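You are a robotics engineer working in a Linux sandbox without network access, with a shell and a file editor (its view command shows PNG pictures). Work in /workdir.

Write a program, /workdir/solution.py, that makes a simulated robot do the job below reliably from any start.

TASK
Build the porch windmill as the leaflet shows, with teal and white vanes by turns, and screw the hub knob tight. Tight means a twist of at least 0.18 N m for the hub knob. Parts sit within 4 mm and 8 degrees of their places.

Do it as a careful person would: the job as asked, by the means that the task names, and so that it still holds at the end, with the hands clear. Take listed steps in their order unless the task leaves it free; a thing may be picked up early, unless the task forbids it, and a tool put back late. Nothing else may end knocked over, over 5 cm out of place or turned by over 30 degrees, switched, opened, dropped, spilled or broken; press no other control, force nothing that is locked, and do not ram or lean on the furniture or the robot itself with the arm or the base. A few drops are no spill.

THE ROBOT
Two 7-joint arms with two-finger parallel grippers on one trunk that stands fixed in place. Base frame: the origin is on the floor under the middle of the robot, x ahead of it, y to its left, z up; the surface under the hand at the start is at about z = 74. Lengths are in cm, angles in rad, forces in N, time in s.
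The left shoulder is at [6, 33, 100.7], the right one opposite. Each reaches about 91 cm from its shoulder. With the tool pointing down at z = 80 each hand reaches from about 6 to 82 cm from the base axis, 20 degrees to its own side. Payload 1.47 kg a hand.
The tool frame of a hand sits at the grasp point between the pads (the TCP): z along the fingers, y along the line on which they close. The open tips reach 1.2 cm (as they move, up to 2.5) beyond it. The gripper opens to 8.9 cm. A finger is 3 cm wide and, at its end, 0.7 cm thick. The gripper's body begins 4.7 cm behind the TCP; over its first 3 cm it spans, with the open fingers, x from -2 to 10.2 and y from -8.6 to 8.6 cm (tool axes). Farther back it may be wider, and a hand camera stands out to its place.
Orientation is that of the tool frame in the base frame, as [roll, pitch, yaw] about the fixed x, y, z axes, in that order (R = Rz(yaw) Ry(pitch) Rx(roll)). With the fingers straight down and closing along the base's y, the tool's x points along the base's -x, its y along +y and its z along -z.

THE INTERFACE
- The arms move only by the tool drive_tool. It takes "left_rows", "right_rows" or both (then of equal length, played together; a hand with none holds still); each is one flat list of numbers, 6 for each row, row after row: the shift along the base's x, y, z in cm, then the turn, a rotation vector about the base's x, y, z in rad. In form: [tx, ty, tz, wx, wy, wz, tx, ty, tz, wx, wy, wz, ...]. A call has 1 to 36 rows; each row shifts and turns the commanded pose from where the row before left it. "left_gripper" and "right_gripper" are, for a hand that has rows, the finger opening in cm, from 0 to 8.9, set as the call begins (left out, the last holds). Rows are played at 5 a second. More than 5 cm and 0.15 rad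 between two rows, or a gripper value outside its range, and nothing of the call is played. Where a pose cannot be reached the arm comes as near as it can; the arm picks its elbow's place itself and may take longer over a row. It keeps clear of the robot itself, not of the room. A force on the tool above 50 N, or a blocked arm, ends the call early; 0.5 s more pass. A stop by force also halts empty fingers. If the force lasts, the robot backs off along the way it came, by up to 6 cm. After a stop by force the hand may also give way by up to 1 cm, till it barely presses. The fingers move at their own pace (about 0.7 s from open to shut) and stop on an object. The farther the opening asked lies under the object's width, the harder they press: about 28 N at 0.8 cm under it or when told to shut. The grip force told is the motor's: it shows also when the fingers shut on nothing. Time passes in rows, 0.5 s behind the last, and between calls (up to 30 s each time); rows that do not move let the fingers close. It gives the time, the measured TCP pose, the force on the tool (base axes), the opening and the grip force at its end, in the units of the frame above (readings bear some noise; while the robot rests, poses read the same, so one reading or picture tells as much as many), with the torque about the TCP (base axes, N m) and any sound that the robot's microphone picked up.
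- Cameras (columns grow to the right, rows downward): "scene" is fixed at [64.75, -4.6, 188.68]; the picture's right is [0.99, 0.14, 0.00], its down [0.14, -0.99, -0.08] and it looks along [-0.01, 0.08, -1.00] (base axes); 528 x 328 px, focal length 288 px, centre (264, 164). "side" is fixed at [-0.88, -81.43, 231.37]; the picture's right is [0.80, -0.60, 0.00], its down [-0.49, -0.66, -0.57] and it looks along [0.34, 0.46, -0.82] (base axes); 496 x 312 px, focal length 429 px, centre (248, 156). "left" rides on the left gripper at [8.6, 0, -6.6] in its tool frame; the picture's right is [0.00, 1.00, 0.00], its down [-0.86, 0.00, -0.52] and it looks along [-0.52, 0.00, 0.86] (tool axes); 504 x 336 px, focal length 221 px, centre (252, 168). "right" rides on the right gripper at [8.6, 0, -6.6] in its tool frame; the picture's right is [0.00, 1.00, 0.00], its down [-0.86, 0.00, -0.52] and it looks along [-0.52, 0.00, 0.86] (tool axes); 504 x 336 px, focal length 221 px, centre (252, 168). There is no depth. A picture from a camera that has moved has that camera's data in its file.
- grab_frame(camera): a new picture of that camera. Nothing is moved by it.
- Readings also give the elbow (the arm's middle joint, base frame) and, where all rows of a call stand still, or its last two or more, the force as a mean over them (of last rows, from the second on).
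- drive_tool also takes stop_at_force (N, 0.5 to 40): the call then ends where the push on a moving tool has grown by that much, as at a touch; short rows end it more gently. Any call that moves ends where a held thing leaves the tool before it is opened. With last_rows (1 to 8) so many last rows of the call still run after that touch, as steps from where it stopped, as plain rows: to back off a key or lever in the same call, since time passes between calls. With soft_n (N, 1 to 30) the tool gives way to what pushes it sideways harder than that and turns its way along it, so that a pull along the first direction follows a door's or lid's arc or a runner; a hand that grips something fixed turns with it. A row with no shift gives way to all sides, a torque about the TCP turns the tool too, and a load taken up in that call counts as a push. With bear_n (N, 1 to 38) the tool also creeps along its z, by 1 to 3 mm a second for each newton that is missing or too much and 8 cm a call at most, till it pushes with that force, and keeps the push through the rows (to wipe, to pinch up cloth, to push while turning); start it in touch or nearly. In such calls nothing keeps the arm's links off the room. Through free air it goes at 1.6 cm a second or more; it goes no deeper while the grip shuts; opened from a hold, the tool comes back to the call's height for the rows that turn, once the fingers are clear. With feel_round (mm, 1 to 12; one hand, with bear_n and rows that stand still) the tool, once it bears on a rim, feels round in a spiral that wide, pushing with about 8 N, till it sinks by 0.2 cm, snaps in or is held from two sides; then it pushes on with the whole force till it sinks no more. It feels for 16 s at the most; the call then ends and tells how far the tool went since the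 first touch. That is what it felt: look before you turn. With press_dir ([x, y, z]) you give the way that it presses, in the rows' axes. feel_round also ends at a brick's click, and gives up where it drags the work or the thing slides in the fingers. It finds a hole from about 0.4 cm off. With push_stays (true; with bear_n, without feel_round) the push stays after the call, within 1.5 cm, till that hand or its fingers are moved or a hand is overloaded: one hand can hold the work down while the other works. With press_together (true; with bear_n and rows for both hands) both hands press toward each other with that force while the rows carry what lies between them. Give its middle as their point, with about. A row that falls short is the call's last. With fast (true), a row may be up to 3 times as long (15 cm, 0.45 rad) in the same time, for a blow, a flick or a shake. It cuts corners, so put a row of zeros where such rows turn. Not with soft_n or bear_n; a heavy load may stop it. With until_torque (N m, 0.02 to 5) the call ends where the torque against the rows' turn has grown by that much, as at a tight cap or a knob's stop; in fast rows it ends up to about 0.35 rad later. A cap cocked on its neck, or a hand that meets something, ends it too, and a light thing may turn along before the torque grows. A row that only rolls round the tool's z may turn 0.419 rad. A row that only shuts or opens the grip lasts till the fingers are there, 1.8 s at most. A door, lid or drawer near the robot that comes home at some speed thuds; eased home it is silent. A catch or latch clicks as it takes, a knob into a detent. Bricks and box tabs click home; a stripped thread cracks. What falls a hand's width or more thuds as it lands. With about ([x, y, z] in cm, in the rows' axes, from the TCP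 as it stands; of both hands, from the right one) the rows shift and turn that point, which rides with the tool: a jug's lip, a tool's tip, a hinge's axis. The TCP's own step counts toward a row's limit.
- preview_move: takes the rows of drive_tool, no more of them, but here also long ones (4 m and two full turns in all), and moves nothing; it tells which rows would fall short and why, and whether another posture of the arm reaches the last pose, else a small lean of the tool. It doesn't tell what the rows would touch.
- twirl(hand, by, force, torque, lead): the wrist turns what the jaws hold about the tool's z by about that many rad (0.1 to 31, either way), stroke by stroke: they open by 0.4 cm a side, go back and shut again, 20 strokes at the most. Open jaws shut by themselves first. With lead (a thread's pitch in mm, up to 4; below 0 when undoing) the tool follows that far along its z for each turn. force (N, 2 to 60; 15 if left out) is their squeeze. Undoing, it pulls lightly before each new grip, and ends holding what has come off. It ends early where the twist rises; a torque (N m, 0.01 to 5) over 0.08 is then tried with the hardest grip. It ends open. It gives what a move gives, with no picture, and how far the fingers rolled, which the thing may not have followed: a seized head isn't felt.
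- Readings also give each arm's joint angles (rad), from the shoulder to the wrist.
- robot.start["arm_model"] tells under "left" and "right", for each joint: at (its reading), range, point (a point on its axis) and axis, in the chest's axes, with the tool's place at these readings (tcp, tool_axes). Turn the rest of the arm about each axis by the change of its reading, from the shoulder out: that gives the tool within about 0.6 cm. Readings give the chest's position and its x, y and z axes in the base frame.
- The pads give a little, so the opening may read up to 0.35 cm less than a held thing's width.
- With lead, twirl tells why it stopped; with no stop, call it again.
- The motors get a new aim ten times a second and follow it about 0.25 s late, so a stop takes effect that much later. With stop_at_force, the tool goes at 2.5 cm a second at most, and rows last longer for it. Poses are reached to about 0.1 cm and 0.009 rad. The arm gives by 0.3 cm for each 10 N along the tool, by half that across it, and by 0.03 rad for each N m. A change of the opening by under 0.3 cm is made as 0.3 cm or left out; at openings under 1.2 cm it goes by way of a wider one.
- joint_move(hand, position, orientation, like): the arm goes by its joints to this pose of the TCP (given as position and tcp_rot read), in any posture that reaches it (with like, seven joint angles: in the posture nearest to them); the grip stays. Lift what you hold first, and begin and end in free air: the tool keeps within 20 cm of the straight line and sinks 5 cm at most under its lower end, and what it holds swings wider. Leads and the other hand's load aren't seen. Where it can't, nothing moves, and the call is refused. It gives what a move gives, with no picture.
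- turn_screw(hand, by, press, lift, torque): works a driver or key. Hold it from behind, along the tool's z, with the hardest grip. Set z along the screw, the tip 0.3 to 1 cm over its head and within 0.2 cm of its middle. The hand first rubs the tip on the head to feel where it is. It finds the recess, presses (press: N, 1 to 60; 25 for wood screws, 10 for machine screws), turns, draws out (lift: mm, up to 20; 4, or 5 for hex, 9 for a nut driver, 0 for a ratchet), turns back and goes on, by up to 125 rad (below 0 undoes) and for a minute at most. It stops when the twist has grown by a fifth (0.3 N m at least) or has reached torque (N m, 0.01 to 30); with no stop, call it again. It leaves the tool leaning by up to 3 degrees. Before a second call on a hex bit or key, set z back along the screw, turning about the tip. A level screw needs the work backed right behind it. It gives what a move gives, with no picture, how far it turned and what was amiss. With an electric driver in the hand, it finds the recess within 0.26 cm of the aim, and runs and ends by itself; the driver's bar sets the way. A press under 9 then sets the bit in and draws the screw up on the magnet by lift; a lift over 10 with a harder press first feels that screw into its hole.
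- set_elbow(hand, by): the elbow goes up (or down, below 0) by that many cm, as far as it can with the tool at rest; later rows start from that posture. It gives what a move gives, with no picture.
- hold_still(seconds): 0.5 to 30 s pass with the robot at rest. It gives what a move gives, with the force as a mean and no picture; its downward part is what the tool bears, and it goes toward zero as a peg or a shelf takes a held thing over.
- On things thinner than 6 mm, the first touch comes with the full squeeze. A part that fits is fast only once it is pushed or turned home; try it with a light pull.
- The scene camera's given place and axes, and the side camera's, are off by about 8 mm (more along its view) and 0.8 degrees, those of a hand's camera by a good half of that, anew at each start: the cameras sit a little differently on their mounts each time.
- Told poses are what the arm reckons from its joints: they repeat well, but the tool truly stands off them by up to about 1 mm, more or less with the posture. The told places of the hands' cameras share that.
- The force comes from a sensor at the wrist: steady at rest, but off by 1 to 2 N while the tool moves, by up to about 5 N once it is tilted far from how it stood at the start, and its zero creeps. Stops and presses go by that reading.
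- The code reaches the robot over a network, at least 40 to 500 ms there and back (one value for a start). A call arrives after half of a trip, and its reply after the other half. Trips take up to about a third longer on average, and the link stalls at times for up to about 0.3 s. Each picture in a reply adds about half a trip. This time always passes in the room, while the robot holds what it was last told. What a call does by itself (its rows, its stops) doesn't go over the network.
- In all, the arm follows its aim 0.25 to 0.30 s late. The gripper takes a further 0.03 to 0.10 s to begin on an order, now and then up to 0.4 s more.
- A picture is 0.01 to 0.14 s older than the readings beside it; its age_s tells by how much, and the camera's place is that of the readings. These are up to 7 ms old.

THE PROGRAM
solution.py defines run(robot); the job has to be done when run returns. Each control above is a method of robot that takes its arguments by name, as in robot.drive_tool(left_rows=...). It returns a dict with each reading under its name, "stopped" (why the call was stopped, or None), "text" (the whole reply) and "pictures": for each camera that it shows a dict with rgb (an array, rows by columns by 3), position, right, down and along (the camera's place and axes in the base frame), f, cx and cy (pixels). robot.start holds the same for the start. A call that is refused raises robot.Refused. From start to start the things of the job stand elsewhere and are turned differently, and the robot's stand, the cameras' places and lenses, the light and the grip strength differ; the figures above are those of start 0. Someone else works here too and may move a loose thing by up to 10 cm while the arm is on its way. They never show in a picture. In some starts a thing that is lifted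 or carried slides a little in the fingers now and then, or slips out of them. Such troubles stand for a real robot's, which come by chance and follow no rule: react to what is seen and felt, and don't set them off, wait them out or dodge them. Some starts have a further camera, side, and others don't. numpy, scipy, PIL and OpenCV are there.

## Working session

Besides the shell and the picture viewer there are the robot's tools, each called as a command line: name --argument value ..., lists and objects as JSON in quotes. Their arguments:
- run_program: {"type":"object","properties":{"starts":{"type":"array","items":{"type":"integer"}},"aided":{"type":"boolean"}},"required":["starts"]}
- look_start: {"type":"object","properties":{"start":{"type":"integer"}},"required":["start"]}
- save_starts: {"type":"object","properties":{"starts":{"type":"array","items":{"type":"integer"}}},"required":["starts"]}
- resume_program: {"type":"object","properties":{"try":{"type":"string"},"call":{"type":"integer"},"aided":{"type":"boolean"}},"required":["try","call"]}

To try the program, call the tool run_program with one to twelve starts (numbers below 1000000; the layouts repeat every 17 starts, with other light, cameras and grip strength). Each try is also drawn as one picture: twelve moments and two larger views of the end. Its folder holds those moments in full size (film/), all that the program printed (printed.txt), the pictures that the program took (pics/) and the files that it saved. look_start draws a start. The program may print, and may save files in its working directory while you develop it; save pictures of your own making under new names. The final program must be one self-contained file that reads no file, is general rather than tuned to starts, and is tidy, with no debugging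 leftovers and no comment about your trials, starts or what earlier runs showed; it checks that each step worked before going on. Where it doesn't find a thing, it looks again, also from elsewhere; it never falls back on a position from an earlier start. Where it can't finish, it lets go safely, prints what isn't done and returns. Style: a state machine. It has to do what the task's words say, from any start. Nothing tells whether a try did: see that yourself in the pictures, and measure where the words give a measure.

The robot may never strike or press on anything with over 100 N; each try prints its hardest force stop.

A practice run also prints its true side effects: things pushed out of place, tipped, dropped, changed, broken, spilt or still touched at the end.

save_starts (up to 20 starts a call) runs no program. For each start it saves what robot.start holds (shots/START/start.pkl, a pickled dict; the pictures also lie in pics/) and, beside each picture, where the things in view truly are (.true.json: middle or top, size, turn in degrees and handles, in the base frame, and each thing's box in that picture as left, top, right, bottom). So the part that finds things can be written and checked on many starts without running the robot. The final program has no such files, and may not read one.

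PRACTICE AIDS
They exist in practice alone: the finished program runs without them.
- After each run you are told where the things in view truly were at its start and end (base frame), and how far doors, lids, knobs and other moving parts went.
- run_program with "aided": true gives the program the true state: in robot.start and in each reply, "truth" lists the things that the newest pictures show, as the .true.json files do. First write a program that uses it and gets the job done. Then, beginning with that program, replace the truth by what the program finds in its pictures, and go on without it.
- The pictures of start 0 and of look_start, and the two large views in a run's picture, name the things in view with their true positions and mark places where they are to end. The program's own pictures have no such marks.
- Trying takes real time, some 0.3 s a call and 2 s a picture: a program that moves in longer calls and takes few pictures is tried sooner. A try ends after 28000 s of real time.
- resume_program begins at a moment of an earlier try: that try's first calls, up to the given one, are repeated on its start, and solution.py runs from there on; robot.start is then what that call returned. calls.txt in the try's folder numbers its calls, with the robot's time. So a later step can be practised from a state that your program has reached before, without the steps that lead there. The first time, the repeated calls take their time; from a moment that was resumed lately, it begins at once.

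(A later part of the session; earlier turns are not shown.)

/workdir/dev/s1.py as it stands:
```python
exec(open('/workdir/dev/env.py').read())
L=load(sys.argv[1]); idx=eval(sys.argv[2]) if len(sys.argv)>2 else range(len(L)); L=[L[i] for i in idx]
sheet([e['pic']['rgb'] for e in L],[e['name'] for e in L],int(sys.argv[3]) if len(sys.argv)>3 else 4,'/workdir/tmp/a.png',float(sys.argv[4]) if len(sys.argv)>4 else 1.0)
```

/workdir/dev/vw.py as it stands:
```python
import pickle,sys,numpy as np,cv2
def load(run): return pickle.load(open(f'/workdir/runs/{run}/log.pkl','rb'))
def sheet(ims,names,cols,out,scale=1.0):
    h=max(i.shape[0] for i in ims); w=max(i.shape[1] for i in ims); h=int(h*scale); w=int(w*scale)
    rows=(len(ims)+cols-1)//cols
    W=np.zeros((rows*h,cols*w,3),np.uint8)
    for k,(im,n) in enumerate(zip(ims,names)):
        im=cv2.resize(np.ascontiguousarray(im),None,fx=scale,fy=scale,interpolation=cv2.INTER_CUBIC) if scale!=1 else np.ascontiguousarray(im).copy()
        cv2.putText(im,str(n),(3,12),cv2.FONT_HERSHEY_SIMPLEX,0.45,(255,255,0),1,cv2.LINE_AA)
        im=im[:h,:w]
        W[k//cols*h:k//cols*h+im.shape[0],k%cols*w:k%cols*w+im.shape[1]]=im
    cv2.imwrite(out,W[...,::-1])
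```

```bash
cd /workdir && cut -c1-260 runs/014_start0/out.txt | grep -v '^   #' | head -330
```

```text
== survey 0.0
cal [63.48  2.12 74.94] [array([ 0.09, -0.22,  0.06, -0.15,  0.08,  0.42]), array([-0.38, -0.23, -0.11,  0.75, -0.22,  0.49])] [1.0, 0.99]
parts [('teal vane', [58.1, 41.5, 76.5], 0), ('white vane', [58.1, 31.8, 76.4], 0), ('white vane', [75.4, 19.2, 76.4], 0), ('disc', [80.0, -37.5, 75.8], 0), ('teal vane', [78.3, 44.9, 76.6], 1), ('teal vane', [74.1, 31.7, 76.5], 0), ('star', [67.6, -38.8, 75.7
== select 46.1
== inspect 46.1
teal vane [58.13 41.53 76.45] moved [-0.02  0.03 -0.01] match 0.91 tilt 0.07
== approach 54.2
pick left cost 0.0 open 2.9 [  -2.55    0.     -3.32    0.     -0.   -180.  ] change [ 0.   -0.01  0.01 -0.13  0.23 -0.01] 0.91
== grasp 59.4
down None [0.07 0.05 0.02] -0.1 0.89
== weigh_up 67.0
hold [-0.    0.07  0.   -0.   -0.17 -0.2 ] [0.79 0.72 0.7  0.7  0.67 0.67] 1.27
== hover 68.2
hold [-0.02 -0.01 -0.01  0.06  0.17  0.01] [0.84 0.78] 1.27
back [-0.03 -0.04 -0.05 -0.01 -0.    0.06] 0.99
== lower 73.8
lowered above 1.15 end 1.10 [ 0.4  0.3 -0.2]  [0.01 0.  ] ('TRUE', [71.6, 2.1, 78.2], 0.0, 0)
== verify 80.7
back [ 0.02 -0.02  0.    0.   -0.01  0.01] 0.97
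seated [-0.06  0.02  0.    0.09 -0.29  0.23] 0.93 ('TRUE', [71.5, 2.1, 77.1], 0.0, 0)
== select 86.5
== inspect 86.5
teal vane [78.26 44.99 76.36] moved [-0.03  0.08 -0.2 ] match 0.79 tilt 4.28
== approach 93.2
pick left cost 0.0 open 2.9 [  -2.55    0.     -3.32    0.     -0.   -180.  ] change [ 0.03  0.11  0.03  3.71 -0.52 -0.45] 0.84
== grasp 98.3
down None [-0.02  0.02  0.03] 0.2 0.82
== weigh_up 106.2
hold [-0.03  0.06 -0.    0.08  0.17 -0.34] [0.74 0.69 0.67 0.67 0.64 0.64] 1.33
== hover 107.3
hold [ 0.02  0.    0.02 -0.05 -0.03 -0.06] [0.71 0.64 0.6  0.61 0.18 0.57] 1.33
back [-0.01  0.03  0.05  0.01  0.01  0.04] 0.99
== lower 113.0
lowered above 1.06 end 1.13 [ 0.1 -0.1 -0.4]  [ 0.05 -0.  ] ('TRUE', [63.5, -6.0, 78.2], -90.0, 0)
== verify 119.6
back [-0.    0.01  0.01  0.04  0.01 -0.03] 0.98
seated [-0.06  0.02 -0.    0.38  0.18  0.07] 0.92 ('TRUE', [63.5, -6.0, 77.1], -90.0, 0)
== select 125.6
== inspect 125.6
teal vane [74.07 31.71 76.47] moved [ 0.   -0.01 -0.01] match 0.93 tilt 0.06
== approach 131.6
pick left cost 0.0 open 2.9 [  -2.55   -0.     -3.32   -0.     -0.   -180.  ] change [ 0.    0.02 -0.02  0.12  0.03 -0.05] 0.92
== grasp 136.8
down None [-0.04  0.   -0.06] 0.2 0.88
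== weigh_up 143.8
hold [-0.03  0.03 -0.    0.07 -0.03 -0.23] [0.82 0.79] 1.33
== hover 144.9
hold [ 0.02 -0.03  0.03  0.07  0.24  0.26] [0.88 0.82] 1.33
back [ 0.03 -0.   -0.07  0.01 -0.01 -0.04] 0.95
== lower 152.0
lowered above 1.25 end 1.23 [ 0.1 -0.1  0.1]  [ 0.02 -0.03] ('TRUE', [63.5, 10.2, 78.3], 90.0, 0)
== verify 158.8
back [ 0.02 -0.02  0.    0.01 -0.02 -0.01] 0.99
seated [-0.03 -0.01 -0.   -0.09 -0.    0.25] 0.93 ('TRUE', [63.5, 10.1, 77.1], 90.0, 0)
== select 164.7
== inspect 164.7
teal vane [57.99 22.12 76.47] moved [-0.04 -0.04 -0.02] match 0.92 tilt 0.13
== approach 170.0
pick left cost 0.0 open 2.9 [  -2.55   -0.     -3.32   -0.      0.   -180.  ] change [-0.01  0.02  0.01  0.22  0.07 -0.07] 0.91
== grasp 175.0
down None [ 0.   -0.03  0.05] 0.1 0.93
== weigh_up 182.0
hold [-0.01 -0.01 -0.03  0.1   0.07 -0.01] [0.85 0.79] 1.27
== hover 183.1
hold [ 0.02 -0.03 -0.01  0.1  -0.01  0.15] [0.87 0.81] 1.27
back [-0.05  0.04  0.07  0.01 -0.01  0.01] 0.9
== lower 190.2
lowered above 1.10 end 1.04 [ 0.2  0.2 -0.3]  [ 0.02 -0.01] ('TRUE', [55.4, 2.2, 78.2], 180.0, 0)
== verify 197.0
back [ 0.   -0.   -0.03  0.02 -0.02 -0.03] 0.95
seated [-0.06 -0.   -0.01  0.35  0.11 -0.17] 0.92 ('TRUE', [55.4, 2.1, 77.1], 180.0, 0)
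== select 202.9
== inspect 202.9
white vane [ 51.25 -21.69  76.52] moved [-0.03 -0.03  0.03] match 0.95 tilt 0.16
== approach 212.7
pick right cost 0.0 open 2.9 [  -2.55    0.     -3.32   -0.     -0.   -180.  ] change [ 0.   -0.    0.    0.01  0.02  0.02] 0.49
== select 218.8
== inspect 218.8
white vane [ 50.2  -41.92  76.56] moved [-0.01 -0.02  0.06] match 0.97 tilt 0.04
== approach 225.5
pick right cost 0.0 open 2.9 [  -2.55    0.     -3.32    0.     -0.   -180.  ] change [-0.01 -0.03 -0.    0.21 -0.02 -0.05] 0.92
== grasp 231.6
down None [-0.05 -0.02  0.01] -0.1 0.93
== weigh_up 239.4
hold [ 0.02 -0.07 -0.04  0.2   0.2  -0.18] [0.76 0.69 0.67 0.68 0.25 0.65] 1.33
== hover 240.5
hold [-0.06 -0.01  0.15 -0.12  3.77 -0.01] [0.45 0.75 0.56 0.73 0.09 0.69] 1.27
back [ 0.    0.01  0.06  0.    0.   -0.03] 0.99
== lower 247.0
lowered above 1.18 end 1.09 [-0.3 -0.8 -0.1]  [ 0.   -0.02] ('TRUE', [69.1, -3.6, 78.3], -46.0, 0)
== verify 254.7
back [-0.01  0.01 -0.01  0.01  0.01  0.06] 0.98
seated [-0.04  0.02  0.02 -0.07 -0.26  0.04] 0.95 ('TRUE', [69.2, -3.6, 77.1], -45.0, 0)
== select 260.6
== inspect 260.6
white vane [75.33 19.24 76.47] moved [-0.05 -0.1  -0.08] match 0.97 tilt 0.09
== approach 271.3
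pick left cost 0.0 open 2.9 [  -2.55    0.     -3.32    0.      0.   -180.  ] change [ 0.    0.01 -0.    0.07  0.16 -0.01] 0.96
== grasp 277.6
down None [ 0.   -0.02  0.02] 0.6 0.95
== weigh_up 284.8
hold [0.02 0.01 0.03 0.04 0.17 0.11] [0.87 0.82] 1.27
== hover 285.9
hold [ 0.   -0.03  0.01  0.05  0.15  0.15] [0.89 0.84] 1.27
back [ 0.04 -0.04 -0.08  0.   -0.   -0.12] 0.94
== lower 291.9
lowered above 1.13 end 1.14 [0.3 0.1 0. ]  [-0.    0.01] ('TRUE', [69.3, 7.8, 78.2], 44.0, 0)
== verify 298.7
back [ 0.01  0.03 -0.03  0.   -0.02  0.11] 0.95
seated [-0.06  0.02  0.   -0.07 -0.28 -0.19] 0.96 ('TRUE', [69.2, 7.7, 77.1], 45.0, 0)
== select 304.5
== inspect 304.5
white vane [58.07 31.8  76.48] moved [0.01 0.01 0.03] match 0.98 tilt 0.14
== approach 311.8
pick left cost 0.0 open 2.9 [  -2.55   -0.     -3.32   -0.     -0.   -180.  ] change [-0.    0.01 -0.04  0.3  -0.14  0.05] 0.96
== grasp 316.9
down None [-0.   -0.03  0.02] 0.4 0.87
== weigh_up 324.6
hold [-0.   -0.01  0.03  0.12  0.19  0.04] [0.86 0.81] 1.33
== hover 325.7
hold [ 0.01  0.01  0.02  0.01  0.1  -0.13] [0.67 0.6  0.58 0.45 0.06 0.28] 1.27
back [-0.07 -0.01  0.07  0.   -0.    0.21] 0.95
== lower 331.7
lowered above 1.15 end 1.15 [ 0.3  0.1 -0.1]  [0.   0.03] ('TRUE', [57.7, -3.6, 78.2], -135.0, 0)
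== verify 338.6
back [ 0.    0.03  0.01  0.02 -0.   -0.17] 0.97
seated [-0.02  0.03 -0.02  0.14  0.13 -0.07] 0.94 ('TRUE', [57.7, -3.6, 77.1], -135.0, 0)
== select 344.5
== inspect 344.5
not there [ 51.25 -21.69  76.53]
== select 355.6
== search 355.6
== select 361.2
== inspect 361.2
white vane [ 56.69 -16.25  79.44] moved [0.44 0.66 0.81] match 0.43 tilt 23.95
== approach 367.1
pick right cost 18.6 open 2.9 [  -3.06    0.     -3.18  -46.59   -0.   -173.87] change [ 0.    0.08 -0.14  3.69  0.54 -0.92] 0.34
== select 374.8
== inspect 374.8
white vane [ 57.32 -16.71  76.61] moved [ 0.68 -0.4  -2.57] match 0.63 tilt 174.58
== approach 380.4
pick right cost 8.0 open 2.9 [ -2.55   0.     1.66   0.   180.     0.  ] change [  0.17  -0.09   3.79 177.96   2.92  -7.84] 0.88
== grasp 387.4
down None [-0.05  0.04 -0.01] 0.1 0.94
== weigh_up 394.8
hold [ 0.01 -0.01 -0.01  0.15  0.39 -0.68] [0.85 0.8 ] 1.33
== hover 395.9
hold [ 0.01 -0.01  0.   -0.03  0.08  0.06] [0.93 0.88] 1.33
back [-0.32  0.32  0.03  0.01 -0.01 -3.49] 0.69
== lower 403.9
lowered above 1.61 end 1.05 [-0.1 -1.2  0. ] stopped in row 8 (right hand): the force on the tool changed by as muc [-0.04 -0.01] ('TRUE', [57.7, 8.5, 78.7], 132.0, 1)
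== hover 410.4
hold [ 0.02 -0.01  0.01  0.01  0.07  0.1 ] [0.93 0.88] 1.27
back [-0.01 -0.    0.03  0.   -0.    0.29] 0.81
== lower 412.7
lowered above 1.57 end 1.06 [-0.2 -0.8 -0.6] stopped in row 9 (right hand): the force on the tool changed by as muc [-0.03 -0.03] ('TRUE', [57.7, 8.4, 78.7], 132.0, 1)
== hover 419.4
hold [ 0.06  0.01  0.05  0.07  0.23 -0.01] [0.89 0.86] 1.27
back [-0.02  0.03 -0.    0.   -0.01 -0.96] 0.88
== lower 421.8
lowered above 1.68 end 1.11 [-0.1 -0.9  0.1] stopped in row 8 (right hand): the force on the tool changed by as muc [-0.04 -0.07] ('TRUE', [57.8, 8.6, 78.7], 131.0, 1)
== hover 428.4
hold [-0.04  0.   -0.01  0.17  0.5   0.02] [0.94 0.92] 1.27
back [ 0.    0.   -0.    0.   -0.01 -0.1 ] 0.86
== lower 430.7
lowered above 1.80 end 1.11 [-0.4 -0.6  0. ] stopped in row 7 (right hand): the force on the tool changed by as muc [-0.05  0.02] ('TRUE', [57.9, 8.5, 78.8], 131.0, 1)
== hover 437.2
hold [-0.13 -0.06  0.04 -1.94  2.71  0.43] [0.89 0.89] 1.27
back [ 0.02 -0.   -0.01  0.   -0.01  0.25] 0.9
== stage 439.6
hold [-0.05 -0.04  0.4  -1.31  8.29  0.91] [0.14 0.37 0.33 0.62 0.34 0.35] 1.27
staged [41.69  2.29 76.7 ] 38.83 stopped in row 12 (right hand): the force on the tool changed by as much as was asked; the commanded pose now lies on the row's line, as far along as the tool got 0.0
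== select 454.6
== inspect 454.6
white vane [41.19  0.47 75.55] moved [-0.5  -1.82 -1.15] match 0.96 tilt 0.2
== approach 466.3
pick left cost 0.0 open 2.9 [  -2.55   -0.     -3.32    0.     -0.   -180.  ] change [ 0.   -0.01  0.03  0.1   0.17  0.03] 0.91
== grasp 473.2
down None [-0.02  0.01  0.06] 0.2 0.72
== weigh_up 480.8
hold [ 0.01 -0.04  0.    0.16  0.09  0.18] [0.75 0.73 0.71 0.72 0.2  0.68] 1.33
== hover 481.9
hold [-0.06  0.04  0.07  0.97  3.19 -0.48] [0.64 0.88] 1.27
back [ 0.01 -0.02 -0.06  0.01 -0.01  0.64] 0.89
== lower 490.1
lowered above 1.03 end 1.08 [-0.1  0.1 -0.4]  [-0.04 -0.03] ('TRUE', [57.8, 8.5, 78.1], 132.0, 1)
== verify 496.9
back [ 0.01  0.03 -0.03  0.01 -0.   -0.09] 0.9
seated [-0.    0.06 -0.03 -0.09  0.08 -0.75] 0.97 ('TRUE', [57.8, 8.5, 77.1], 131.0, 0)
== select 502.8
== inspect 502.8
hoop [ 69.47 -22.92  76.12] moved [-0.    0.    0.01] match 0.67 tilt 0.15
== approach 513.8
pick right cost 0.0 open 5.2 [ 0.    0.   -3.88  0.    0.    0.  ] change [ 0.01  0.01  0.01  0.19  0.14 -0.  ] 0.7
== grasp 523.0
down None [-0.03  0.01 -0.03] 0.0 0.62
== weigh_up 531.2
hold [-0.01  0.07 -0.06  0.08 -0.2   0.07] [0.67 0.62 0.6  0.6  0.03 0.17] 3.6
== hover 532.3
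hold [-0.    0.   -0.   -0.01 -0.04 -0.01] [0.66 0.61 0.59 0.59 0.05 0.09] 3.6
back [ 0.04  0.02  0.05  0.   -0.01 -0.46] 0.56
== lower 537.9
lowered above 3.38 end 0.05 [ 0.3 -0.5  0. ] stopped in row 11 (right hand): the force on the tool changed by as mu [0.01 0.02] ('TRUE', [63.2, 2.5, 82.1], -139.0, 0)
== hover 543.3
hold [-0.01 -0.    0.02 -0.1  -0.09 -0.01] [0.67 0.63 0.61 0.61 0.05 0.08] 3.6
back [-0.02 -0.01  0.01  0.01 -0.01 -1.87] 0.49
== lower 545.0
lowered above 3.41 end 0.05 [-0.1 -0.5  0.6] stopped in row 11 (right hand): the force on the tool changed by as mu [0.03 0.05] ('TRUE', [63.2, 2.5, 82.1], -141.0, 0)
== hover 550.4
hold [-0.03 -0.    0.05 -0.06 -0.28  0.02] [0.67 0.63 0.61 0.62 0.04 0.07] 3.6
back [-0.02 -0.02 -0.01  0.   -0.01  3.55] 0.56
== lower 552.2
lowered above 4.95 end 0.05 [-0.2 -0.9 -0.9] stopped in row 5 (right hand): the force on the tool changed by as muc [0.   0.06] ('TRUE', [63.3, 2.4, 83.6], -138.0, 1)
== hover 556.4
hold [-0.03  0.    0.04 -0.07 -0.21 -0.02] [0.55 0.51 0.48 0.48 0.05 0.09] 3.6
back [ 0.01  0.01  0.03  0.01 -0.01  1.02] 0.51
== lower 558.0
lowered above 3.55 end 0.05 [ 0.  -0.3 -0.2] stopped in row 11 (right hand): the force on the tool changed by as mu [0.03 0.02] ('TRUE', [63.2, 2.5, 82.1], -137.0, 0)
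== hover 563.3
hold [-0.1  -0.01  0.05  0.04 -0.4   0.15] [0.37 0.35 0.33 0.33 0.07 0.1 ] 3.6
back [ 0.01  0.01  0.01  0.   -0.01 -0.19] 0.69
== lower 565.0
lowered above 5.35 end 0.05 [ 0.4 -0.5  0.6] stopped in row 4 (right hand): the force on the tool changed by as muc [0.02 0.02] ('TRUE', [63.4, 2.5, 83.7], -137.0, 1)
== hover 569.1
hold [ 0.01  0.01  0.15 -0.23 -0.06  0.24] [0.26 0.24 0.22 0.18 0.04 0.08] 3.6
== stage 570.6
hold [ 0.02  0.01  0.15 -0.28 -0.07 -0.32] [0.22 0.19 0.17 0.15 0.04 0.13] 3.6
staged [ 56.52 -20.96  78.31] 30.31 None -0.8
== select 583.4
== inspect 583.4
hoop [ 56.17 -20.84  76.1 ] moved [-0.35  0.13 -2.21] match 0.67 tilt 0.18
== approach 591.5
pick right cost 0.0 open 5.2 [ 0.    0.   -3.88  0.    0.    0.  ] change [ 0.02  0.02  0.02  0.23  0.12 -0.  ] 0.7
== grasp 601.3
down None [0.05 0.04 0.04] 0.1 0.6
== weigh_up 609.3
hold [-0.02  0.11 -0.03  0.08 -0.19  0.07] [0.65 0.6  0.58 0.58 0.04 0.55] 3.6
== hover 610.4
hold [-0.01  0.    0.   -0.02 -0.02  0.  ] [0.67 0.61 0.59 0.59 0.05 0.08] 3.6
back [-0.01  0.01 -0.01  0.01 -0.01  1.41] 0.61
== lower 616.1
lowered above 3.37 end 0.05 [ 0.3 -0.9  0. ] stopped in row 12 (right hand): the force on the tool changed by as mu [0.06 0.02] ('TRUE', [63.2, 2.5, 82.1], -136.0, 0)
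== hover 621.4
hold [-0.   -0.   -0.05  0.01 -0.05  3.99] [0.68 0.62 0.6  0.6  0.07 0.09] 3.6
back [ 0.01 -0.03 -0.01  0.01 -0.02  0.9 ] 0.64
== lower 623.2
lowered above -0.01 end 0.05 [ 0.1 -0.9 -0.6]  [ 0.02 -0.01] ('TRUE', [63.2, 2.5, 78.7], -134.0, 0)
== verify 630.9
back [ 0.    0.03 -0.01 -0.   -0.    3.69] 0.47
seated [ 0.01  0.01  0.04  0.18 -0.01 -3.56] 0.73 ('TRUE', [63.2, 2.4, 78.7], -134.0, 0)
== select 636.8
== inspect 636.8
disc [ 79.96 -37.48  75.93] moved [0.   0.03 0.09] match 1.0 tilt 0.09
== approach 644.1
pick right cost 0.7 open 7.4 [ 0.27  0.   -2.53  0.   -7.   -0.  ] change [-0.    0.01  0.    0.19 -0.08  0.  ] 0.95
== grasp 652.6
down None [0.05 0.04 0.03] -0.1 0.54
== weigh_up 660.4
hold [-0.04  0.11 -0.05  0.04  0.04 -0.12] [0.7  0.63 0.3  0.61 0.08 0.16] 5.8
== hover 661.5
hold [ 0.01  0.   -0.01  0.    0.02 -0.01] [0.89 0.84] 5.8
back [-0.04 -0.    0.01  0.   -0.   -2.03] 0.36
== stage 669.6
hold [ 0.   -0.01 -0.   -0.13 -0.19  0.44] [0.69 0.58 0.56 0.56 0.52 0.53] 5.8
staged [41.52  1.51 74.95] 4.32 None -0.4
== select 684.7
== inspect 684.7
disc [41.47  1.54 74.94] moved [-0.04  0.03 -0.02] match 1.0 tilt 0.04
== approach 695.6
pick left cost 0.0 open 7.4 [  0.    -0.    -2.35   0.     0.   -15.  ] change [ 0.    0.    0.01  0.07  0.06 -0.  ] 0.92
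== grasp 704.3
down None [ 0.01 -0.    0.06] 0.5 0.69
== weigh_up 712.1
hold [-0.02  0.02 -0.03  0.06 -0.06  0.  ] [0.75 0.44 0.42 0.43 0.41 0.67] 5.68
== hover 713.2
hold [ 0.02  0.01 -0.02  0.02 -0.13  0.01] [0.93 0.88] 5.68
back [-0.   -0.03 -0.03 -0.    0.01  1.99] 0.38
== stage 718.4
hold [-0.01 -0.01  0.01 -0.02 -0.09  0.01] [0.73 0.45 0.43 0.43 0.41 0.39] 5.6
staged [41.5   1.5  75.07] 4.87 None 0.1
== select 729.8
== inspect 729.8
disc [41.48  1.53 74.94] moved [-0.02  0.03 -0.13] match 1.0 tilt 0.02
== approach 737.3
pick left cost 0.0 open 7.4 [  0.     0.    -2.35   0.     0.   -15.  ] change [-0.01  0.04  0.05  0.1   0.26  0.  ] 0.91
== grasp 745.9
down None [ 0.02 -0.01  0.06] 0.3 0.69
== weigh_up 753.8
hold [-0.03  0.01 -0.06 -0.06  0.03 -0.  ] [0.71 0.55 0.48 0.53 0.48 0.42] 5.8
== hover 754.9
hold [ 0.04  0.01 -0.03  0.01 -0.2   0.03] [0.9  0.83] 5.8
back [-0.03 -0.03 -0.04 -0.   -0.    1.83] 0.37
== stage 760.1
hold [-0.01 -0.01  0.01  0.06 -0.15  0.02] [0.73 0.56 0.53 0.54 0.5  0.5 ] 5.8
staged [41.49  1.43 75.06] 4.8 None -0.2
== select 771.7
== inspect 771.7
disc [41.43  1.57 74.95] moved [-0.06  0.14 -0.12] match 1.0 tilt 0.03
== approach 779.3
pick left cost 0.0 open 7.4 [ -0.    -0.    -2.35  -0.     0.   -15.  ] change [ 0.    0.   -0.01  0.08 -0.03 -0.  ] 0.91
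== grasp 787.9
down None [0.02 0.05 0.08] 0.4 0.71
== weigh_up 796.1
hold [-0.03  0.04 -0.    0.08  0.01 -0.  ] [0.74 0.51 0.49 0.42 0.14 0.38] 5.6
== hover 797.2
hold [ 0.02  0.01 -0.01  0.03 -0.05 -0.01] [0.96 0.91] 5.6
back [-0.06 -0.02 -0.03  0.   -0.01  1.89] 0.4
== stage 802.3
hold [-0.01 -0.01  0.01  0.05 -0.08 -0.02] [0.76 0.51 0.5  0.5  0.47 0.46] 5.6
staged [41.52  1.49 75.01] 4.79 stopped in row 11 (left hand): the force on the tool changed by as much as was asked; the commanded pose now lies on the row's line, as far along as the tool got 0.8
== select 814.1
== inspect 814.1
disc [41.47  1.52 74.94] moved [-0.05  0.03 -0.06] match 1.0 tilt 0.03
== approach 821.7
pick left cost 0.0 open 7.4 [  0.     0.    -2.35  -0.    -0.   -15.  ] change [-0.    0.02 -0.01  0.11  0.05  0.  ] 0.91
== grasp 830.3
down None [-0.03 -0.02  0.07] 0.3 0.67
== weigh_up 838.2
hold [-0.04 -0.   -0.04  0.02  0.06 -0.01] [0.7  0.49 0.42 0.42 0.39 0.48] 5.8
== hover 839.3
hold [ 0.02  0.01 -0.02 -0.   -0.1   0.01] [0.92 0.86] 5.8
back [-0.03 -0.01 -0.04 -0.    0.01  2.  ] 0.39
== stage 846.1
hold [-0.01 -0.01  0.01  0.02 -0.1  -0.  ] [0.73 0.5  0.52 0.49 0.55 0.48] 5.8
staged [41.47  1.52 75.09] 4.91 None 0.3
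== select 857.4
== inspect 857.4
disc [41.47  1.58 74.92] moved [-0.01  0.05 -0.17] match 1.0 tilt 0.03
== approach 865.0
pick left cost 0.0 open 7.4 [  0.     0.    -2.35   0.    -0.   -15.  ] change [ 0.   -0.01  0.01  0.14 -0.12 -0.  ] 0.92
```

View /workdir/runs/014_start0/film.png

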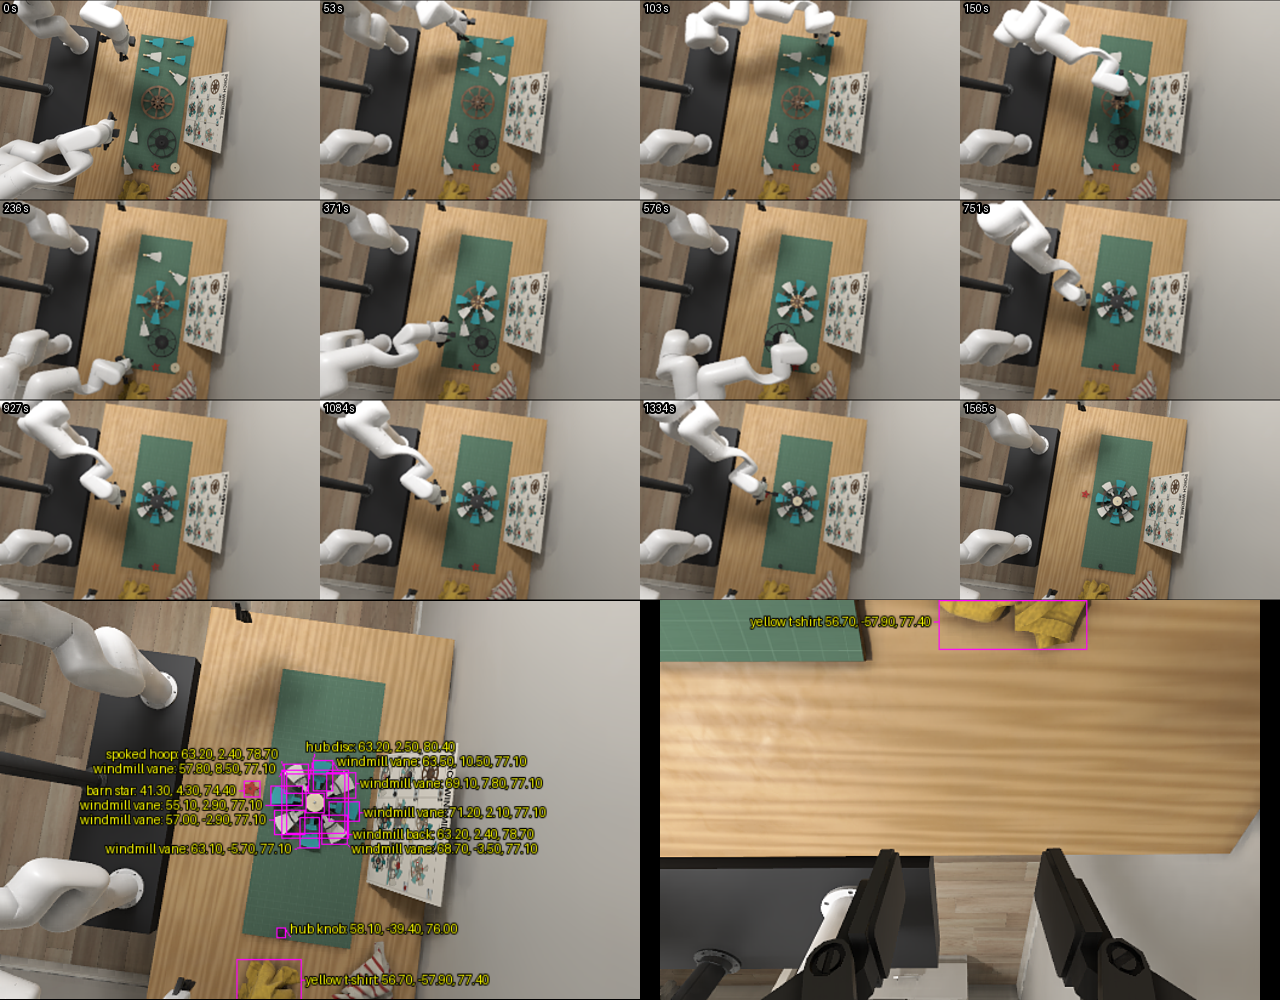

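```bash
cd /workdir && cut -c1-200 runs/014_start0/out.txt | awk '/== inspect 344.5/,/== lower 412/' ; echo ...; cut -c1-200 runs/014_start0/out.txt | awk '/== inspect 1[0-9][0-9][0-9]/{f=1} f' | grep -v '^==' | tail -90
```

```text
== inspect 344.5
not there [ 51.25 -21.69  76.53]
== select 355.6
== search 355.6
== select 361.2
== inspect 361.2
white vane [ 56.69 -16.25  79.44] moved [0.44 0.66 0.81] match 0.43 tilt 23.95
   #54
== approach 367.1
pick right cost 18.6 open 2.9 [  -3.06    0.     -3.18  -46.59   -0.   -173.87] change [ 0.    0.08 -0.14  3.69  0.54 -0.92] 0.34
   #55
== select 374.8
== inspect 374.8
white vane [ 57.32 -16.71  76.61] moved [ 0.68 -0.4  -2.57] match 0.63 tilt 174.58
   #56
== approach 380.4
pick right cost 8.0 open 2.9 [ -2.55   0.     1.66   0.   180.     0.  ] change [  0.17  -0.09   3.79 177.96   2.92  -7.84] 0.88
   #57
== grasp 387.4
down None [-0.05  0.04 -0.01] 0.1 0.94
   #58
== weigh_up 394.8
hold [ 0.01 -0.01 -0.01  0.15  0.39 -0.68] [0.85 0.8 ] 1.33
   #59
== hover 395.9
hold [ 0.01 -0.01  0.   -0.03  0.08  0.06] [0.93 0.88] 1.33
   #60
back [-0.32  0.32  0.03  0.01 -0.01 -3.49] 0.69
== lower 403.9
lowered above 1.61 end 1.05 [-0.1 -1.2  0. ] stopped in row 8 (right hand): the force on the tool changed by as muc [-0.04 -0.01] ('TRUE', [57.7, 8.5, 78.7], 132.0, 1)
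== hover 410.4
hold [ 0.02 -0.01  0.01  0.01  0.07  0.1 ] [0.93 0.88] 1.27
   #61
back [-0.01 -0.    0.03  0.   -0.    0.29] 0.81
== lower 412.7
...
   #184
back [ 0.05  0.01  0.01 -0.01  0.01 -1.04] 0.27
hold [-0.02 -0.01 -0.02  0.02  0.05 -0.25] [0.9  0.85] 5.12
   #185
staged [41.53  4.54 74.94] 4.76 None 0.5
star [41.47  4.54 74.8 ] moved [-0.06  0.   -0.14] match 0.92 tilt 0.04
   #186
pick left cost 0.0 open 6.7 [  -0.11    0.35   -2.47   -0.     -0.   -162.  ] change [ 0.01  0.01 -0.03 -0.09 -0.27  0.07] 0.93
   #187
down None [-0.01  0.04  0.06] 0.1 0.97
   #188
hold [-0.01  0.12 -0.03 -0.14 -0.01 -0.07] [0.85 0.8 ] 5.12
   #189
hold [-0.   -0.    0.01 -0.27  0.21  0.03] [0.88 0.82] 5.12
   #190
back [-0.01  0.    0.02 -0.   -0.    1.1 ] 0.35
hold [-0.01 -0.01 -0.01  0.07  0.02 -0.26] [0.9  0.85] 5.12
   #191
staged [41.5   4.49 74.93] 4.64 None -0.2
star [41.43  4.53 74.79] moved [-0.08  0.03 -0.14] match 0.94 tilt 0.04
   #192
pick left cost 0.0 open 6.7 [  -0.11    0.35   -2.47   -0.     -0.   -162.  ] change [ 0.01 -0.   -0.03 -0.2  -0.29  0.06] 0.95
   #193
down None [-0.02 -0.01 -0.  ] -0.3 0.96
   #194
hold [ 0.05  0.09 -0.01 -0.17  0.08 -0.22] [0.84 0.78] 5.12
   #195
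hold [ 0.01 -0.01  0.02 -0.26  0.18 -0.03] [0.86 0.82] 5.12
   #196
back [-0.02 -0.01 -0.01  0.   -0.   -0.54] 0.36
   !! 1394.2 drive_tool ['heard: thud', 'stopped in row 5 (left hand): the held thing left the tool; the commanded pose is now the measured one']
SETBACK the left hand did not get to its goal: stopped in row 5 (left hand): the held thing left the tool; the commanded pose is now the measured one
LOST [41.7  4.3 83.7]
star [41.1   3.81 74.79] moved [-0.01 -0.03 -0.02] match 0.94 tilt 0.04
   #198
pick left cost 0.0 open 6.7 [  -0.11    0.35   -2.47   -0.      0.   -162.  ] change [ 0.01  0.02  0.   -0.08 -0.38  0.12] 0.95
   #199
down None [-0.02  0.    0.05] 0.2 0.95
   #200
hold [ 0.02  0.08 -0.04 -0.13  0.09 -0.31] [0.88 0.83] 5.12
   #201
hold [-0.    0.    0.01 -0.25  0.26  0.1 ] [0.87 0.83] 5.12
   #202
back [-0.01  0.   -0.01  0.   -0.    1.3 ] 0.3
hold [-0.02 -0.01 -0.01 -0.04  0.09 -0.21] [0.9  0.84] 5.12
   #203
staged [41.54  4.52 74.91] 4.68 None 0.6
star [41.48  4.54 74.79] moved [-0.05  0.03 -0.12] match 0.9 tilt 0.04
   #204
pick left cost 0.0 open 6.7 [  -0.11    0.35   -2.47    0.      0.   -162.  ] change [ 0.    0.01  0.03 -0.16 -0.43  0.07] 0.93
   #205
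down None [-0.05  0.    0.02] 0.4 0.97
   #206
hold [ 0.    0.09 -0.05 -0.09 -0.01 -0.37] [0.87 0.82] 5.12
   #207
hold [-0.01  0.    0.   -0.23  0.26 -0.01] [0.88 0.84] 5.12
   #208
back [ 0.01  0.01 -0.   -0.01  0.   -1.6 ] 0.33
hold [-0.01 -0.01 -0.   -0.    0.04 -0.18] [0.89 0.85] 5.12
   #209
staged [41.54  4.48 74.98] 4.66 None -0.1
star [41.5   4.52 74.79] moved [-0.05  0.04 -0.19] match 0.89 tilt 0.04
   #210
pick left cost 0.0 open 6.7 [  -0.11    0.35   -2.47    0.     -0.   -162.  ] change [ 0.01 -0.   -0.03 -0.17 -0.3   0.06] 0.93
   #211
down None [ 0.01  0.01 -0.01] 0.0 0.95
   #212
hold [-0.05  0.12 -0.01 -0.11  0.03  0.43] [0.87 0.82] 5.12
   #213
hold [-0.01  0.    0.01 -0.21  0.19  0.05] [0.87 0.83] 5.12
   #214
back [ 0.03  0.02  0.01 -0.01  0.01  0.87] 0.27
hold [-0.43  0.13  0.07  0.27  0.02  3.52] [0.95 0.9 ] 5.12
   #215
staged [41.86  4.71 74.93] 4.81 None 0.4
star [41.81  4.64 74.8 ] moved [-0.05 -0.07 -0.14] match 0.92 tilt 0.05
   #216
pick left cost 0.0 open 6.7 [  -0.11    0.35   -2.47   -0.     -0.   -162.  ] change [ 0.    0.    0.02 -0.18 -0.36  0.12] 0.96
   #217
down None [-0.05  0.02  0.02] 0.3 0.95
   #218
hold [ 0.06  0.11 -0.02 -0.12  0.02 -0.61] [0.84 0.79] 5.12
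   #219
hold [-0.   -0.    0.02 -0.18  0.18 -0.1 ] [0.86 0.82] 5.12
   #220
back [ 0.02  0.02  0.01 -0.01  0.    0.43] 0.27
hold [-0.01 -0.02 -0.    0.01  0.06 -0.33] [0.89 0.84] 5.12
   #221
staged [41.45  4.5  74.95] 4.61 None 0.3
cpu 75.59
```

```bash
cd /workdir && python3 dev/s1.py 014_start0 "[27,28,50,51,52,53,54,55,56,57,58,60]" 3 0.85; cat runs/014_start0/calls.txt | awk '$0 ~ /(34[0-9]|3[5-9][0-9])\.[0-9] s/' | cut -c1-200 | head -50; head -3 runs/014_start0/calls.txt | cut -c1-300
```

```text
240 340.2 s drive_tool
241 341.5 s drive_tool
242 342.8 s drive_tool
243 344.5 s drive_tool
244 344.6 s grab_frame
245 345.0 s grab_frame
246 346.8 s drive_tool
247 349.9 s joint_move
248 352.0 s drive_tool
249 354.3 s joint_move
250 355.6 s drive_tool
251 355.8 s grab_frame
252 358.7 s drive_tool
253 359.9 s joint_move
254 361.2 s drive_tool
255 361.4 s grab_frame
256 365.8 s joint_move
257 367.1 s drive_tool
258 367.3 s grab_frame
259 370.8 s drive_tool
260 373.3 s joint_move
261 374.8 s drive_tool
262 374.9 s grab_frame
263 376.5 s drive_tool
264 379.1 s joint_move
265 380.4 s drive_tool
266 380.5 s grab_frame
267 383.9 s drive_tool
268 385.9 s joint_move
269 387.4 s drive_tool
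270 387.5 s grab_frame
271 389.2 s drive_tool
272 391.9 s drive_tool
273 392.1 s grab_frame
274 393.5 s drive_tool
275 394.8 s drive_tool
276 395.9 s drive_tool
277 396.1 s grab_frame
278 397.6 s drive_tool
873 1340.1 s drive_tool
874 1341.4 s drive_tool
875 1342.5 s drive_tool
876 1342.7 s grab_frame
877 1344.2 s drive_tool
878 1346.1 s joint_move
879 1347.6 s drive_tool
880 1347.8 s grab_frame
881 1349.2 s drive_tool
882 1352.7 s joint_move
883 1354.6 s drive_tool
1 3.1 s joint_move
2 4.4 s drive_tool
3 7.7 s joint_move
```

View /workdir/tmp/a.png

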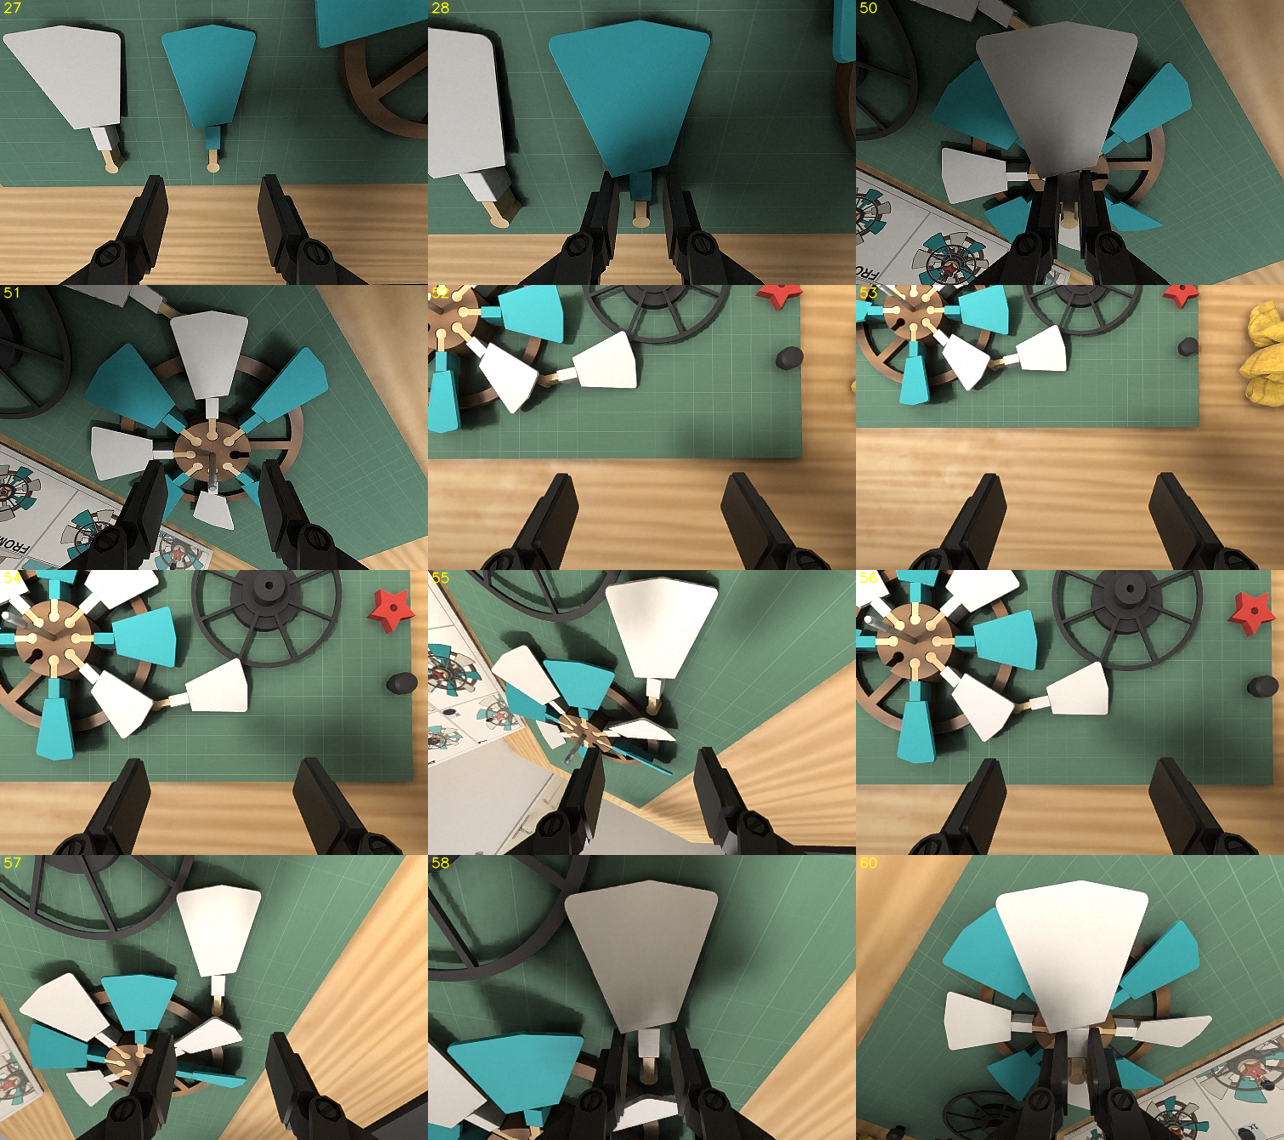

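```bash
cd /workdir && grep -n -A3 'lowered' runs/014_start0/out.txt | tail -8 | cut -c1-200; cat > dev/t1.py <<'EOF'
exec(open('/workdir/dev/env.py').read())
L=load('014_start0')
for i in (60,61,62,63,64,65,74,75,76,77,78,79):
    for n,p in L[i].get('fits',[]): print(i,n,np.linalg.svd(p[:3,:3])[1])
for i in (31,32,33,52):
    print(i,[(t['centre'],t['yaw']) for t in L[i]['truth'] if 'vane' in t['name'] and t['centre'][1]<-10])
EOF
python3 dev/t1.py; cat dev/t_lay.py; python3 dev/s1.py 014_start0 "[73,74,86,87,91,92,185,190,191]" 3 0.85
```

```text
327-== verify 630.9
328-back [ 0.    0.03 -0.01 -0.   -0.    3.69] 0.47
329-seated [ 0.01  0.01  0.04  0.18 -0.01 -3.56] 0.73 ('TRUE', [63.2, 2.4, 78.7], -134.0, 0)
--
580:lowered above 0.13 end 0.05 [-0.1  1.3  0.1]  [ 0.05 -0.03] ('TRUE', [63.2, 2.5, 80.5], 88.0, 0)
581-== verify 1146.8
582-back [ 0.03  0.01 -0.01  0.    0.    1.82] 0.5
583-seated [-0.   -0.    0.01  0.09 -0.22  0.  ] 0.86 ('TRUE', [63.2, 2.5, 80.4], 88.0, 0)
60 white vane [1.    0.999 0.999]
61 white vane [1.    0.997 0.997]
62 white vane [1.    0.991 0.991]
63 white vane [1.    0.974 0.974]
64 white vane [1.    0.925 0.925]
65 white vane [1.    0.791 0.791]
74 hoop [1. 1. 1.]
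75 hoop [1. 1. 1.]
76 hoop [1.    0.999 0.999]
77 hoop [1.    0.997 0.997]
78 hoop [1.    0.991 0.991]
79 hoop [1.    0.974 0.974]
31 [([51.3, -19.3, 76.3], -90.0), ([49.2, -39.8, 76.3], -65.0)]
32 [([51.3, -19.3, 76.3], -90.0), ([49.2, -39.8, 76.3], -65.0)]
33 [([56.8, -14.5, 76.3], -78.0), ([49.2, -39.8, 76.3], -65.0)]
52 [([56.8, -14.5, 76.3], -78.0)]
import json,glob,numpy as np
for s in range(17):
    T=[]
    for f in glob.glob(f'/workdir/shots/{s}/pics/*.true.json'):
        for t in json.load(open(f))['things']:
            if not any(u['name']==t['name'] and u['centre']==t['centre'] for u in T): T.append(t)
    d=lambda t:(np.hypot(t['centre'][0]-6,t['centre'][1]-33),np.hypot(t['centre'][0]-6,t['centre'][1]+33))
    b=[t for t in T if t['name']=='windmill back'][0]
    o=' '.join('%s(%.0f,%.0f)%.0f'%(t['name'].split()[-1],*t['centre'][:2],min(d(t))) for t in T if t['name'].split()[-1] in('hoop','disc','star','knob'))
    print(s,b['centre'][:2],b['yaw'],'L%.1f R%.1f'%d(b),o,'tilts',[(t['name'].split()[-1],t['tilt']) for t in T if t.get('tilt',0)>2 and 'leaf' not in t['name']])
```

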